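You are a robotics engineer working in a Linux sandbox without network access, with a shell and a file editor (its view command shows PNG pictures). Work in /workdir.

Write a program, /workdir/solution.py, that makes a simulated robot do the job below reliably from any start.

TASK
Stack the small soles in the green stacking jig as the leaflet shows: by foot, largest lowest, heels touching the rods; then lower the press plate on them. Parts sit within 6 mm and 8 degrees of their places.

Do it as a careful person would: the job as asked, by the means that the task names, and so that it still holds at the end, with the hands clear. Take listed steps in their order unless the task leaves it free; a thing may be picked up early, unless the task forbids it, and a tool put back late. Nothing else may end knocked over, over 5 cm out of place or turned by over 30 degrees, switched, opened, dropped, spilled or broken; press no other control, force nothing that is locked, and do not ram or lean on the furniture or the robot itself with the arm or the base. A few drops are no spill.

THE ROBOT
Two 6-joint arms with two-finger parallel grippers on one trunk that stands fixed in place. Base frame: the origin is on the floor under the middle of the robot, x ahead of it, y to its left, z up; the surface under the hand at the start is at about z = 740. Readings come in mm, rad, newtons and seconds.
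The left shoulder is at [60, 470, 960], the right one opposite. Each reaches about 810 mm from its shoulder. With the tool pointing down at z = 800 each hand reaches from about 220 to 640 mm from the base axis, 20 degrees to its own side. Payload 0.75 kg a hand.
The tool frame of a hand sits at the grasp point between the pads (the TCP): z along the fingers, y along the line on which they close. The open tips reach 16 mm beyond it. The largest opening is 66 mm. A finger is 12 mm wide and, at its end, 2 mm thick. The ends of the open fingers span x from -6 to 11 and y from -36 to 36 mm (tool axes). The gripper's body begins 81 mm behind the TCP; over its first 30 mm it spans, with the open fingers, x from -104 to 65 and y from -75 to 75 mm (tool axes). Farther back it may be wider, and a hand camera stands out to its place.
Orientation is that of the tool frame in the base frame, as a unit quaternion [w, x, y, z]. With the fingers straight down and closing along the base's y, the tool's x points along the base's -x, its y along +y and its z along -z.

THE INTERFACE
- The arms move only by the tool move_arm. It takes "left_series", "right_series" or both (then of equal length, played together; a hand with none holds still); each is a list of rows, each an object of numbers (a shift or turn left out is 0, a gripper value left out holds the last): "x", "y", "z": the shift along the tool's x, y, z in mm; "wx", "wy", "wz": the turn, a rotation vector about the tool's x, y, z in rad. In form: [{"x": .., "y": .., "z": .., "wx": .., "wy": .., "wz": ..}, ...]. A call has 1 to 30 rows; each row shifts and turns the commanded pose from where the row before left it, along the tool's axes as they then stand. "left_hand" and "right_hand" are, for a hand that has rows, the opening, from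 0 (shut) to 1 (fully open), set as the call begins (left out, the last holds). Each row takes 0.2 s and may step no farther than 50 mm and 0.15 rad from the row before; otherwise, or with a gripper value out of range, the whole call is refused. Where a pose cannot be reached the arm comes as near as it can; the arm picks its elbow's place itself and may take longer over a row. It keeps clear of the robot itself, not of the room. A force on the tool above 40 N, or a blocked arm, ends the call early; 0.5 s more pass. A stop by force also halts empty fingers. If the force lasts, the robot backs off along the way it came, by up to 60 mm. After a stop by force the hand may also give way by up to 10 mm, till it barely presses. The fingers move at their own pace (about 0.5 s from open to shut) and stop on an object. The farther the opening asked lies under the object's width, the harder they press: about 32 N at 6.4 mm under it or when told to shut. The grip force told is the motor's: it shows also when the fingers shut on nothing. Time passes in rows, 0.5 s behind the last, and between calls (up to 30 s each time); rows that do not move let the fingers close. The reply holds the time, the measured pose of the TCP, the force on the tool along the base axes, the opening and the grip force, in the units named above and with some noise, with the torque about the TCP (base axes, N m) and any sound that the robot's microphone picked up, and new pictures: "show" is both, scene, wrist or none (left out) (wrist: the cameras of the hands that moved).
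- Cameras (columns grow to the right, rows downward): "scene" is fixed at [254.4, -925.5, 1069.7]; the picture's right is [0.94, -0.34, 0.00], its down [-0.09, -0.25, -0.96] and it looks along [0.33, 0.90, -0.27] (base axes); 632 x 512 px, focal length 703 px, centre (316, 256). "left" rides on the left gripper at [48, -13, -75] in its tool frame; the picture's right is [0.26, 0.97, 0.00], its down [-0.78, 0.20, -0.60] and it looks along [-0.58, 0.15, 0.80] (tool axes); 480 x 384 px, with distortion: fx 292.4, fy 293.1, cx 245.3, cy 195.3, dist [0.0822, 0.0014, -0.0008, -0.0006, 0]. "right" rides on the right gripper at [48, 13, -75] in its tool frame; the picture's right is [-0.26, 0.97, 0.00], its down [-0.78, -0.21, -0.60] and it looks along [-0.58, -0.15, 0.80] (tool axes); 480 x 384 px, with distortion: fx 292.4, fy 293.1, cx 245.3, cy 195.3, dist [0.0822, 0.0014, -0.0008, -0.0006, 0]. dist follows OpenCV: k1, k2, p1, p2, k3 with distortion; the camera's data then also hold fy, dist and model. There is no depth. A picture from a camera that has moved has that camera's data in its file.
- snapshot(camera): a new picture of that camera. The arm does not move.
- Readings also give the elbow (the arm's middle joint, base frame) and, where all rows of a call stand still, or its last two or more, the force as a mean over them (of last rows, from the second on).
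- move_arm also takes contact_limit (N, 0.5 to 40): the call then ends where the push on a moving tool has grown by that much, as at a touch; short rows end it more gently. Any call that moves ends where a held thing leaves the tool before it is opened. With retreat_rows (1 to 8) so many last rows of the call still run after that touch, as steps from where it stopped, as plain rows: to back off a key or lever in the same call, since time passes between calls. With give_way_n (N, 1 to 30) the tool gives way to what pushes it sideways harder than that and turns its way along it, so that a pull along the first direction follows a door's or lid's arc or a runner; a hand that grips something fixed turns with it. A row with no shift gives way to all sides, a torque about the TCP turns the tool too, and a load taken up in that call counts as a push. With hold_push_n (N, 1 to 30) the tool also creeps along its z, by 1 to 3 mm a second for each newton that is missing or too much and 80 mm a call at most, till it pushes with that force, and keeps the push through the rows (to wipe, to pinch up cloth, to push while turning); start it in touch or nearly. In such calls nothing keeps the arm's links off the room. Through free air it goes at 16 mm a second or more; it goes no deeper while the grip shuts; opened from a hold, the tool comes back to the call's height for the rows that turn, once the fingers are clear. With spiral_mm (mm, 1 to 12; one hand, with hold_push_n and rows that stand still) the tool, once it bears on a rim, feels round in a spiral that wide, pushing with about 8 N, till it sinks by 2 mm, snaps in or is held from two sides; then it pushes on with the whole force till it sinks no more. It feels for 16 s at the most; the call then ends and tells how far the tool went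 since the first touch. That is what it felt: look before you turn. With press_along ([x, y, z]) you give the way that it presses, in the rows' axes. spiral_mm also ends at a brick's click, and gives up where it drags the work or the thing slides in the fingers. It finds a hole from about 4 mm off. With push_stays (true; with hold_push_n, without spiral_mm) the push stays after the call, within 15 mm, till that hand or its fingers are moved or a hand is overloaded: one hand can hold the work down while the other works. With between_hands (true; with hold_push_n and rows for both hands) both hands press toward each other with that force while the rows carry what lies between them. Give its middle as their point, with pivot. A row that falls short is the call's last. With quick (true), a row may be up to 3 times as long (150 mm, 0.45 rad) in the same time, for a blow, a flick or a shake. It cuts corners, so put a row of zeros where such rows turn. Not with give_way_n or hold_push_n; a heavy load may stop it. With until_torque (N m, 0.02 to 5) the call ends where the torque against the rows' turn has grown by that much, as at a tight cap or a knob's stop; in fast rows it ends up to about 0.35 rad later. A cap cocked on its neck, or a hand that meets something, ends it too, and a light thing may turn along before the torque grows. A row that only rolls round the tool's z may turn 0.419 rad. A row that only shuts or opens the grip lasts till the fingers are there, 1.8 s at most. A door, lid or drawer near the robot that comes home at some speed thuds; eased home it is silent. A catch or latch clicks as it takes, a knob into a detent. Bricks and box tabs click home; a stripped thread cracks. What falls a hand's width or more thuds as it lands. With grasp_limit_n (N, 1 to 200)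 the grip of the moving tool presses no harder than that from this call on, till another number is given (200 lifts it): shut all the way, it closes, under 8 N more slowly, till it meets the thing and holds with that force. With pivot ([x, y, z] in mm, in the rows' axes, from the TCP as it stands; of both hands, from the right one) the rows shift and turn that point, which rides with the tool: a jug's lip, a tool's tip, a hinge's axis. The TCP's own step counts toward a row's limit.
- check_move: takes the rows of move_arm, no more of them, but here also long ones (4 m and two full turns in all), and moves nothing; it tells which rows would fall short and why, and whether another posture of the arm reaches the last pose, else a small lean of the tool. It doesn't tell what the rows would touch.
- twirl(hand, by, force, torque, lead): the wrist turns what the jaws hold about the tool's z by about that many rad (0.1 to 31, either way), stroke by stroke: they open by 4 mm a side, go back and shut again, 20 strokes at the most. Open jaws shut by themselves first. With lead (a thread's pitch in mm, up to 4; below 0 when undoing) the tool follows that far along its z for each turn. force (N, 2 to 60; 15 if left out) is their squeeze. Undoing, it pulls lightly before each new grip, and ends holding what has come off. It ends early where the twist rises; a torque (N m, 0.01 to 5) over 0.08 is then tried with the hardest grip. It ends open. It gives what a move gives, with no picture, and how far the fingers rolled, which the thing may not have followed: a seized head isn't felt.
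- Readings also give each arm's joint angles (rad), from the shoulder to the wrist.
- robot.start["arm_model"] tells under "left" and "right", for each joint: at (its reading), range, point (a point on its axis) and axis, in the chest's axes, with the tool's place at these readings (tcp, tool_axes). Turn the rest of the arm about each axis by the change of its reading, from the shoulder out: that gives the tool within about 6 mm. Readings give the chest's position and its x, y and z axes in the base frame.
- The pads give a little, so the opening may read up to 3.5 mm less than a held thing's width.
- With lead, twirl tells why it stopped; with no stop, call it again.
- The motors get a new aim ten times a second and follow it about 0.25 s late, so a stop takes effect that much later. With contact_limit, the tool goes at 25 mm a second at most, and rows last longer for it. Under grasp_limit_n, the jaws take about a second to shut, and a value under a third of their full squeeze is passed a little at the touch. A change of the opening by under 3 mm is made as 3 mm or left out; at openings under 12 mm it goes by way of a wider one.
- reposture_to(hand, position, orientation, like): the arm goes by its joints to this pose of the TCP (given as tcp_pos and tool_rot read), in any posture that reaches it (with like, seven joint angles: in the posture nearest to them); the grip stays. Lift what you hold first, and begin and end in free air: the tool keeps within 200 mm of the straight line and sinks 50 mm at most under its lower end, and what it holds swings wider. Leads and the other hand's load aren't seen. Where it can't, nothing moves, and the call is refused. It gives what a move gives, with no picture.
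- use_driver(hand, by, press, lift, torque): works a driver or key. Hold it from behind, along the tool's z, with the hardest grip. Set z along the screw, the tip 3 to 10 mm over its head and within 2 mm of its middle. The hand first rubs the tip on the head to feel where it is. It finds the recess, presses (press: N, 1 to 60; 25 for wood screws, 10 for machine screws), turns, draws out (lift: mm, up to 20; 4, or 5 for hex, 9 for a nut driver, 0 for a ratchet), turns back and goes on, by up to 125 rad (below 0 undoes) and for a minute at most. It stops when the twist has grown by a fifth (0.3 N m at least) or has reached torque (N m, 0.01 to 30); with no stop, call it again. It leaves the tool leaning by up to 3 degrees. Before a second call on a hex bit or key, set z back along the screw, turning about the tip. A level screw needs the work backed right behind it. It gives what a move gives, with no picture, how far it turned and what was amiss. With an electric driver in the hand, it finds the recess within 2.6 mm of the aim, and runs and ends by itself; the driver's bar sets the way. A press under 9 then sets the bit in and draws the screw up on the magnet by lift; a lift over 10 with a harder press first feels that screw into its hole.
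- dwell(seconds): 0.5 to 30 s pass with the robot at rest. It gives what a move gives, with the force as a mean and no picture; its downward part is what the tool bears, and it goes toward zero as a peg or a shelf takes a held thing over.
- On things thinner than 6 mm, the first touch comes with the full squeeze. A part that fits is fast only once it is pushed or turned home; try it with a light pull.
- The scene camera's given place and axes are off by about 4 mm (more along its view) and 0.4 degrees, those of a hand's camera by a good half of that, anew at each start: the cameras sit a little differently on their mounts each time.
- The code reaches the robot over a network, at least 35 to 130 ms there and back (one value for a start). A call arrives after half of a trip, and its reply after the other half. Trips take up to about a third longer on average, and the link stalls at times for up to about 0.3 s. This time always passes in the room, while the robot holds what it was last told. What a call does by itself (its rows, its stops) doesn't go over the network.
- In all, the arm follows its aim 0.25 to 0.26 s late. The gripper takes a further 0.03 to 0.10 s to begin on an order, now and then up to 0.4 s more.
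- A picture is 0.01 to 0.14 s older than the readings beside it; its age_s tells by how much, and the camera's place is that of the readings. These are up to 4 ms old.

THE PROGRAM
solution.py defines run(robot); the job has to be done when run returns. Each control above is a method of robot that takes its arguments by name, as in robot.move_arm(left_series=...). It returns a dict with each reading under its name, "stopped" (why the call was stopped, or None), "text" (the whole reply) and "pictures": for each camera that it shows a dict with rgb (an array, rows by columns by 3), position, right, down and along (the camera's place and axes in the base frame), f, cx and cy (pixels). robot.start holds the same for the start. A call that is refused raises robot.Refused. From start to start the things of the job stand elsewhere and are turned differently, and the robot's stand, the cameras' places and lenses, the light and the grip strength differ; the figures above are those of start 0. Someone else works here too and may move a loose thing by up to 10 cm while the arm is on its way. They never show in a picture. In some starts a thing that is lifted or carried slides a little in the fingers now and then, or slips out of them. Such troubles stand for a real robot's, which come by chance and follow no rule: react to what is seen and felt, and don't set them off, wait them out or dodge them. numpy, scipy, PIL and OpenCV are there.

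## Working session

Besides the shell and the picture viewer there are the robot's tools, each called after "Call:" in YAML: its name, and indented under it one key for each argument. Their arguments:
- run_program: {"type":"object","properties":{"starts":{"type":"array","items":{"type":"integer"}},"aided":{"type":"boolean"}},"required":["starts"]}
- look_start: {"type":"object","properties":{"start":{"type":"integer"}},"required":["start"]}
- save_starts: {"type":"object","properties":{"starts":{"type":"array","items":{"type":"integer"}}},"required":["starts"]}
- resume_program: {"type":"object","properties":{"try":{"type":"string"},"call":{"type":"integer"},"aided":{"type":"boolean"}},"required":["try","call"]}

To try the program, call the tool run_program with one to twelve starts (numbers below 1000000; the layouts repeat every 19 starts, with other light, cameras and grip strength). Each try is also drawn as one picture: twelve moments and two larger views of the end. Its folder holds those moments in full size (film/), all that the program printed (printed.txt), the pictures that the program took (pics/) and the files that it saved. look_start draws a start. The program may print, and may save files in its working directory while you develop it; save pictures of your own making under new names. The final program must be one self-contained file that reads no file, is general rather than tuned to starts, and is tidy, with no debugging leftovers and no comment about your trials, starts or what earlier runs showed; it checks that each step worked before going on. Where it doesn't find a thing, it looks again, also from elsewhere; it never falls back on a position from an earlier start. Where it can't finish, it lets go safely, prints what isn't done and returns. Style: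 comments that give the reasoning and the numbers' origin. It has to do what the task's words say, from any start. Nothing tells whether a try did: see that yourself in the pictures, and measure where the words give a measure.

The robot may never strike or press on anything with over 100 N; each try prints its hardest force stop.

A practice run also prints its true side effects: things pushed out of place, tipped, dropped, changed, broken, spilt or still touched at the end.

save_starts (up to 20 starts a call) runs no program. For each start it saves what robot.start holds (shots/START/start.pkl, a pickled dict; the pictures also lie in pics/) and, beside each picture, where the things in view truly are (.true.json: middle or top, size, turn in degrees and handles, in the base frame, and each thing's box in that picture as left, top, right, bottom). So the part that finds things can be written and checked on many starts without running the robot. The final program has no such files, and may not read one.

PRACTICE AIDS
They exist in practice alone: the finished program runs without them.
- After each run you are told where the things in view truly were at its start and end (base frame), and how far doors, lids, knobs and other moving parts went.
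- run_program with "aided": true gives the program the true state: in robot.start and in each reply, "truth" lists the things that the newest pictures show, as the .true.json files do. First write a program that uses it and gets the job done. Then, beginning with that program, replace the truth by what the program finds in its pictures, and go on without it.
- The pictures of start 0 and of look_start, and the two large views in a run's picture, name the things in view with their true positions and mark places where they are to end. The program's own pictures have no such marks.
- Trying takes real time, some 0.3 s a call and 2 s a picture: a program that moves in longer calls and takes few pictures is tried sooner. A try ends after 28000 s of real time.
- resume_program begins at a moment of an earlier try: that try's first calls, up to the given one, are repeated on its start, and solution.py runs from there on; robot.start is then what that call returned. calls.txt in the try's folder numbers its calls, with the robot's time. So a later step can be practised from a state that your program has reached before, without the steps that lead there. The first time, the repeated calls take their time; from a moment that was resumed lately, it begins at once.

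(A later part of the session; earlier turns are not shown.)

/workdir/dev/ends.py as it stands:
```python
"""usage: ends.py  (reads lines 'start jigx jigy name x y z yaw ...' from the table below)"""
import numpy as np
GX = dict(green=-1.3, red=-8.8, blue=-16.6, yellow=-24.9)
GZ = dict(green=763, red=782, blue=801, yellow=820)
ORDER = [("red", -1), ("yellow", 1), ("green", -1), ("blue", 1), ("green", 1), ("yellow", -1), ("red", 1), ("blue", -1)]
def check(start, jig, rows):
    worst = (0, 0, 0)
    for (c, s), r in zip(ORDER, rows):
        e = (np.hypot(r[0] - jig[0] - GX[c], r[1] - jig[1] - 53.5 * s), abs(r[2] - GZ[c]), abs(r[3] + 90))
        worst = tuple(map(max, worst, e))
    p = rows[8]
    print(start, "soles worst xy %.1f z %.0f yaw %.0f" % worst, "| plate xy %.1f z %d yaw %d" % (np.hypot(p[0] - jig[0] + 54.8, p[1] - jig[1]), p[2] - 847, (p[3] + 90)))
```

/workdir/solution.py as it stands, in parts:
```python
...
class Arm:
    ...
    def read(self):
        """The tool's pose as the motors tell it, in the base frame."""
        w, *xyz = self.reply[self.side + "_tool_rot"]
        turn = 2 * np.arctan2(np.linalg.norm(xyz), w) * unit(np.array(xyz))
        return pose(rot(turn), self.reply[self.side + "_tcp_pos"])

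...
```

```bash
cd /workdir && md5sum solution.py runs/050_start122/solution.py runs/051_start981001/solution.py && cat > /tmp/e51.py <<'EOF'
exec(open('/workdir/dev/ends.py').read())
check(134,(490,20),[(482,-33,782,-91),(465,72,820,-93),(490,-32,763,-90),(475,71,801,-93),(488,72,763,-91),(465,-33,820,-89),(482,72,782,-91),(473,-33,801,-90),(435,20,847,-90)])
check(135,(490,-30),[(481,-84,782,-89),(464,23,820,-91),(488,-84,763,-90),(475,22,801,-91),(490,23,763,-90),(465,-83,820,-89),(481,24,782,-90),(475,-83,801,-90),(436,-29,847,-90)])
check(136,(540,20),[(531,-34,782,-90),(514,72,820,-92),(538,-33,763,-89),(524,75,801,-89),(542,75,763,-92),(515,-33,820,-90),(531,74,782,-90),(524,-33,801,-90),(485,20,847,-90)])
check(137,(490,-80),[(481,-133,782,-90),(464,-28,820,-92),(488,-133,763,-90),(473,-26,801,-89),(489,-28,763,-91),(465,-133,820,-89),(481,-27,782,-90),(473,-134,801,-90),(434,-81,847,-90)])
check(138,(540,20),[(531,-35,782,-91),(516,73,820,-90),(539,-36,763,-92),(524,74,801,-90),(539,76,763,-88),(516,-32,820,-89),(532,72,782,-91),(525,-33,801,-90),(486,21,847,-90)])
check(139,(540,20),[(532,-32,782,-90),(517,72,820,-91),(541,-35,763,-89),(525,73,801,-93),(540,72,763,-91),(517,-33,820,-90),(533,75,782,-88),(523,-33,801,-89),(485,21,847,-90)])
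check(140,(490,20),[(483,-31,782,-89),(464,75,820,-88),(489,-31,763,-89),(473,74,801,-90),(488,74,763,-90),(465,-33,820,-89),(481,74,782,-89),(475,-35,801,-90),(436,21,847,-90)])
check(31415,(440,120),[(433,69,782,-90),(414,173,820,-90),(439,67,763,-90),(424,172,801,-91),(440,175,763,-90),(416,67,820,-89),(432,172,782,-91),(426,68,801,-89),(386,121,847,-90)])
check(271828,(490,-30),[(481,-83,782,-89),(465,24,820,-90),(489,-82,763,-89),(474,24,801,-89),(492,23,763,-89),(464,-83,820,-89),(483,21,782,-91),(476,-81,801,-90),(436,-29,847,-90)])
check(577215,(490,-30),[(481,-82,782,-88),(467,25,820,-90),(488,-81,763,-88),(474,23,801,-92),(489,25,763,-89),(464,-83,820,-89),(481,25,782,-89),(473,-82,801,-88),(435,-31,847,-90)])
check(662607,(490,20),[(481,-34,782,-90),(464,74,820,-90),(490,-33,763,-90),(473,73,801,-90),(489,73,763,-90),(464,-33,820,-89),(483,75,782,-89),(474,-33,801,-90),(436,21,847,-90)])
check(981001,(440,120),[(431,66,782,-91),(415,172,820,-92),(438,67,763,-90),(424,173,801,-90),(438,172,763,-91),(414,66,820,-90),(431,173,782,-90),(423,66,801,-91),(386,120,847,-90)])
EOF
python3 /tmp/e51.py
cat runs/050_*/printed.txt runs/051_*/printed.txt | sed -E 's/the [a-z]+-dot (left|right) sole/SOLE/' | sort | uniq -c; head -c 1500 runs/051_start138/calls.txt; ls runs/051_start138/film
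```

```text
5ef2885688f91df4defd975489e49a5c  solution.py
5ef2885688f91df4defd975489e49a5c  runs/050_start122/solution.py
5ef2885688f91df4defd975489e49a5c  runs/051_start981001/solution.py
134 soles worst xy 3.0 z 0 yaw 3 | plate xy 0.2 z 0 yaw 0
135 soles worst xy 2.2 z 0 yaw 1 | plate xy 1.3 z 0 yaw 0
136 soles worst xy 3.6 z 0 yaw 2 | plate xy 0.2 z 0 yaw 0
137 soles worst xy 1.9 z 0 yaw 2 | plate xy 1.6 z 0 yaw 0
138 soles worst xy 2.5 z 0 yaw 2 | plate xy 1.3 z 0 yaw 0
139 soles worst xy 2.7 z 0 yaw 3 | plate xy 1.0 z 0 yaw 0
140 soles worst xy 3.1 z 0 yaw 2 | plate xy 1.3 z 0 yaw 0
31415 soles worst xy 3.1 z 0 yaw 1 | plate xy 1.3 z 0 yaw 0
271828 soles worst xy 3.6 z 0 yaw 1 | plate xy 1.3 z 0 yaw 0
577215 soles worst xy 2.6 z 0 yaw 2 | plate xy 1.0 z 0 yaw 0
662607 soles worst xy 2.3 z 0 yaw 1 | plate xy 1.3 z 0 yaw 0
981001 soles worst xy 1.7 z 0 yaw 2 | plate xy 0.8 z 0 yaw 0
      5 SOLE cannot be put there as it is held
      6 SOLE is no longer where it was
     24 The soles are stacked and the press plate lies on them.
1 2.4 s move_arm
2 6.0 s move_arm
3 6.2 s snapshot
4 8.1 s move_arm
5 8.2 s snapshot
6 10.9 s move_arm
7 11.0 s snapshot
8 16.3 s move_arm
9 16.4 s snapshot
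10 22.4 s move_arm
11 22.5 s snapshot
12 24.4 s move_arm
13 24.6 s snapshot
14 31.3 s move_arm
15 35.1 s move_arm
16 39.4 s move_arm
17 39.5 s snapshot
18 41.4 s move_arm
19 41.5 s snapshot
20 43.8 s move_arm
21 43.9 s snapshot
22 48.8 s move_arm
23 49.0 s snapshot
24 54.9 s move_arm
25 55.0 s snapshot
26 57.8 s move_arm
27 57.9 s snapshot
28 61.1 s move_arm
29 61.2 s snapshot
30 65.7 s move_arm
31 65.8 s snapshot
32 70.1 s move_arm
33 70.2 s snapshot
34 72.6 s move_arm
35 72.9 s snapshot
36 76.5 s move_arm
37 76.6 s snapshot
38 83.8 s move_arm
39 88.0 s move_arm
40 92.8 s move_arm
41 93.0 s snapshot
42 95.3 s move_arm
43 95.5 s snapshot
44 98.7 s move_arm
45 98.8 s snapshot
46 105.9 s move_arm
47 109.0 s move_arm
48 113.2 s move_arm
49 113.3 s snapshot
50 119.7 s move_arm
51 120.5 s move_arm
52 122.3 s move_arm
53 122.5 s snapshot
54 124.1 s move_arm
55 125.3 s move_arm
56 126.6 s move_arm
57 126.7 s snapshot
58 127.9 s move_arm
59 128.9 s move_arm
60 130.2 s move_arm
61 131.4 s move_arm
62 132.3 s move_arm
63 134.3 s move_arm
64 136.0 s move_arm
65 136.1 s snapshot
66 140.6 s move_arm
67 140.7 s snapshot
68 142.0 s move_arm
69 143.4 s move_arm
70 144.3 s move_arm
71 146.3 s move_arm
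72 148.3 s move_arm
73 152.4 s move_arm
74 152.5 s snapshot
75 156.8 s move_arm
76 161.6 s move_arm
77 162.4 s move_arm
78 164.3 s move_arm00_0s.png
01_49s.png
02_93s.png
03_134s.png
04_196s.png
05_273s.png
06_421s.png
07_584s.png
08_762s.png
09_892s.png
10_1042s.png
11_1194s.png
```

View /workdir/runs/051_start138/film.png

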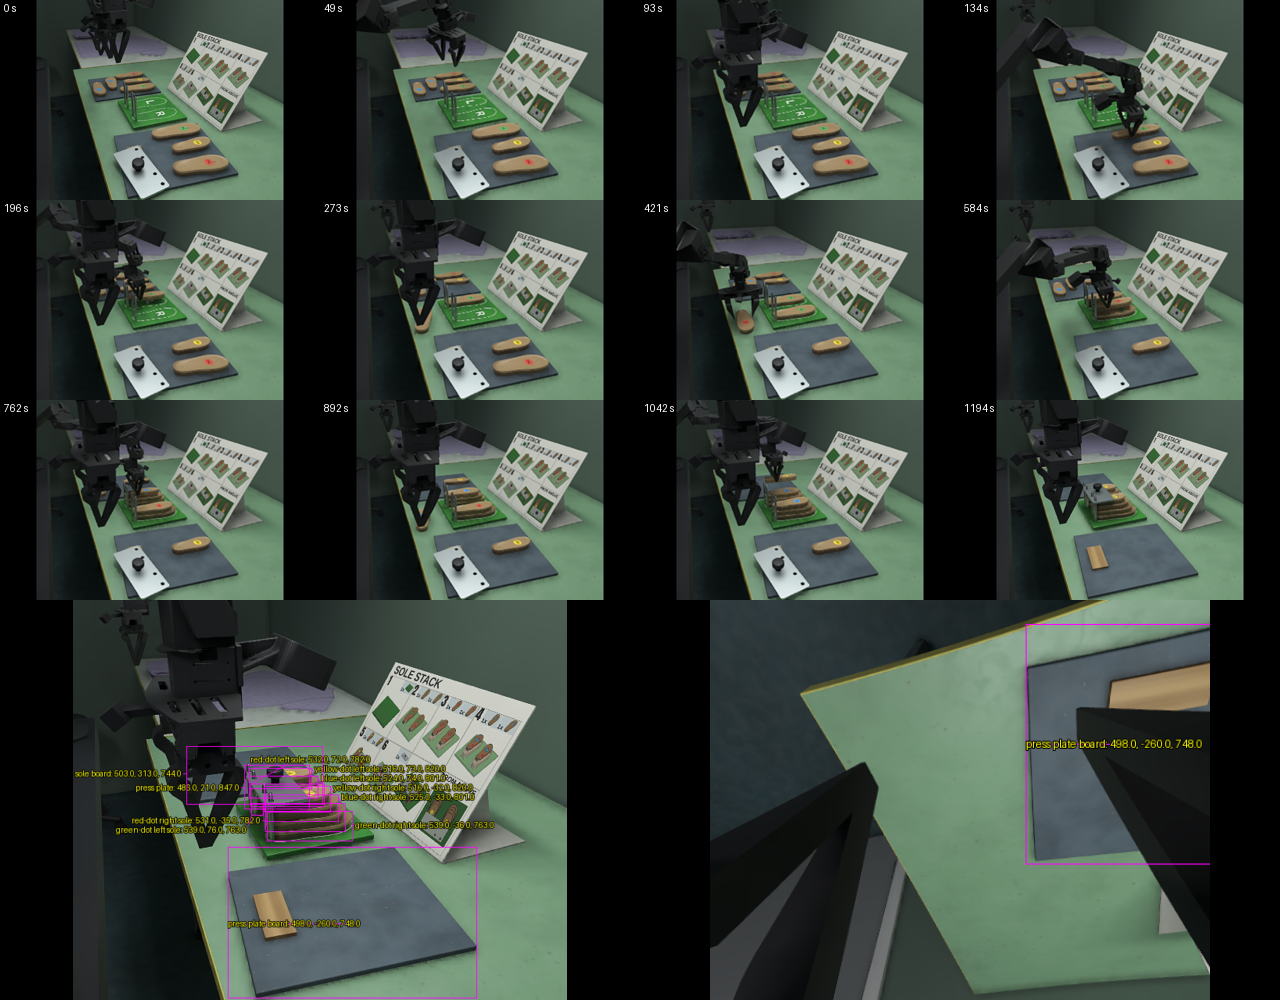

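```bash
cd /workdir && for s in 050_start129 051_start137 051_start140 051_start662607; do echo $s $(ls runs/$s/pics | wc -l) $(grep -c snapshot runs/$s/calls.txt); done; ls runs/051_start137/pics | head -8; ls runs/051_start137/pics | tail -4
python3 - <<'EOF'
import re
for s in "050_start129 051_start137 051_start140 051_start662607".split():
    rows = [l.split() for l in open(f"/workdir/runs/{s}/calls.txt")]
    seq = "".join("S" if r[3] == "snapshot" else "m" for r in rows)
    print(s, "".join(str(len(g)) + " " for g in seq.split("S")))
EOF
```

```text
050_start129 218 106
051_start137 260 127
051_start140 242 118
051_start662607 276 135
000_left.json
000_left.png
000_right.json
000_right.png
000_scene.json
000_scene.png
001_left.json
001_left.png
658_right.json
658_right.png
667_right.json
667_right.png
050_start129 2 1 1 1 1 1 3 1 1 1 1 1 1 1 1 1 3 1 1 3 3 3 7 2 6 4 3 7 1 5 10 1 3 3 7 1 5 0 5 0 4 1 6 1 4 3 7 3 5 10 1 3 3 7 2 6 4 3 7 1 5 0 5 11 1 3 3 7 1 5 11 1 3 3 7 1 5 10 1 4 3 7 3 5 10 1 3 3 7 1 5 12 3 4 3 7 1 5 12 1 4 3 7 1 6 7 1 
051_start137 0 0 3 1 2 1 1 1 2 1 3 1 1 1 1 1 1 1 1 1 1 1 3 1 2 3 3 7 1 5 10 3 3 3 7 2 6 4 3 7 1 5 10 1 3 3 7 2 5 11 3 3 3 7 2 6 4 3 7 1 5 11 3 3 3 7 1 8 5 3 7 3 5 0 4 3 8 1 1 3 3 7 3 4 3 8 1 1 3 3 7 3 5 12 3 3 3 7 1 8 4 3 7 1 5 12 3 3 3 7 1 5 11 3 3 3 7 1 5 12 1 3 3 7 2 6 7 1 
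051_start140 2 1 1 1 1 1 3 1 1 1 1 1 1 1 1 1 1 1 3 1 1 2 3 3 7 1 6 4 3 7 1 5 11 1 3 3 7 1 6 4 3 7 3 5 11 1 3 3 7 3 6 4 3 7 1 5 11 1 3 3 7 1 6 5 3 7 3 4 3 6 1 1 3 3 7 3 5 11 3 3 3 7 1 5 12 1 4 3 7 2 8 5 3 7 3 5 12 3 3 3 7 1 5 12 3 4 3 7 1 5 12 1 4 3 7 1 6 7 1 
051_start662607 2 1 1 1 1 1 3 1 1 1 1 1 1 1 1 1 3 1 1 1 1 1 1 1 1 1 1 3 1 3 3 7 1 6 4 3 7 1 5 10 1 3 3 7 1 6 5 3 7 3 5 0 5 0 5 10 1 3 3 7 3 6 4 3 7 1 5 11 1 3 3 7 1 6 5 3 7 3 5 0 5 0 5 11 3 3 3 7 1 5 10 1 4 3 7 2 8 5 3 7 3 4 2 8 1 1 3 3 7 3 5 12 3 3 3 7 1 5 12 3 4 3 7 1 5 0 5 12 1 3 3 7 2 6 7 1 
```

```bash
cd /workdir && python3 - <<'EOF'
import glob, cv2, numpy as np
events = [("050_start129", [7,1,5,0,5,0,4]), ("051_start137", [7,3,5,0,4]), ("051_start137", [7,3,4,3,8]),
          ("051_start140", [7,3,4,3,6]), ("051_start662607", [7,3,4,2,8])]
sheet = []
for s, pat in events:
    rows = [l.split() for l in open(f"runs/{s}/calls.txt")]
    snaps = [int(r[0]) for r in rows if r[3] == "snapshot"]
    gaps = list(np.diff([0] + snaps) - 1)
    k = next(i for i in range(len(gaps)) if gaps[i:i + len(pat)] == pat)
    end = k + max(j for j, g in enumerate(pat) if g == 4)      # the look after the recovery's lift
    picks = [snaps[k], snaps[k + 1], snaps[end - 1], snaps[end]]
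    line = []
    for c, label in zip(picks, ("lifted", "over jig", "last look", "after")):
        f = glob.glob(f"runs/{s}/pics/{c:03d}_*.png")[0]
        im = cv2.resize(cv2.imread(f), (320, 256), interpolation=cv2.INTER_AREA)
        cv2.putText(im, f"{s[9:]} #{c} {label}", (4, 16), 0, 0.5, (0, 255, 255), 1)
        line.append(im)
    sheet.append(np.hstack(line))
cv2.imwrite("v/held_events.png", np.vstack(sheet))
EOF
```

```text
Traceback (most recent call last):
  File "<stdin>", line 14, in <module>
IndexError: list index out of range
```

```bash
cd /workdir && python3 - <<'EOF'
import glob, cv2, numpy as np
events = [("050_start129", [7,1,5,0,5,0,4]), ("051_start137", [7,3,5,0,4]), ("051_start137", [7,3,4,3,8]),
          ("051_start140", [7,3,4,3,6]), ("051_start662607", [7,3,4,2,8])]
sheet = []
for s, pat in events:
    rows = [l.split() for l in open(f"runs/{s}/calls.txt")]
    snaps = [int(r[0]) for r in rows if r[3] == "snapshot"]
    files = sorted(glob.glob(f"runs/{s}/pics/*.png"))[3:]
    assert len(files) == len(snaps), (len(files), len(snaps))
    gaps = list(np.diff([0] + snaps) - 1)
    k = next(i for i in range(len(gaps)) if gaps[i:i + len(pat)] == pat)
    end = k + max(j for j, g in enumerate(pat) if g == 4)      # the look after the recovery's lift
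    line = []
    for i, label in zip((k, k + 1, end - 1, end), ("lifted", "over jig", "last look", "after")):
        im = cv2.resize(cv2.imread(files[i]), (320, 256), interpolation=cv2.INTER_AREA)
        cv2.putText(im, f"{s[9:]} #{snaps[i]} {label}", (4, 16), 0, 0.5, (0, 255, 255), 1)
        line.append(im)
    sheet.append(np.hstack(line))
cv2.imwrite("v/held_events.png", np.vstack(sheet))
EOF
```

```text
(no output)
```

View /workdir/v/held_events.png

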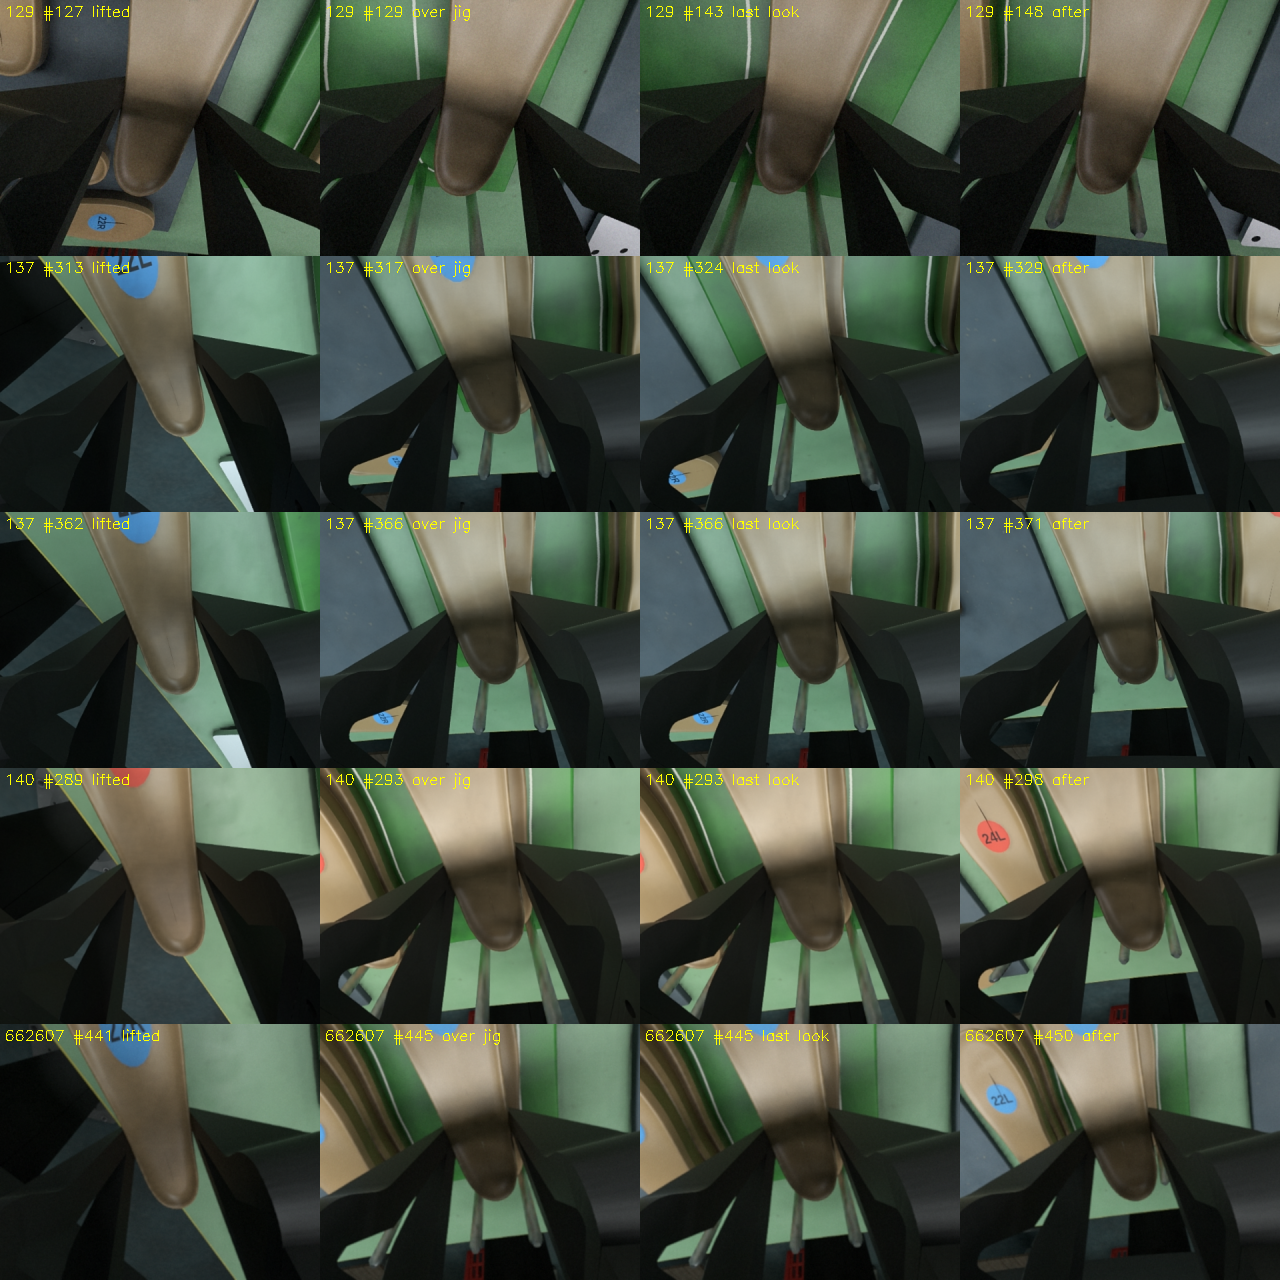

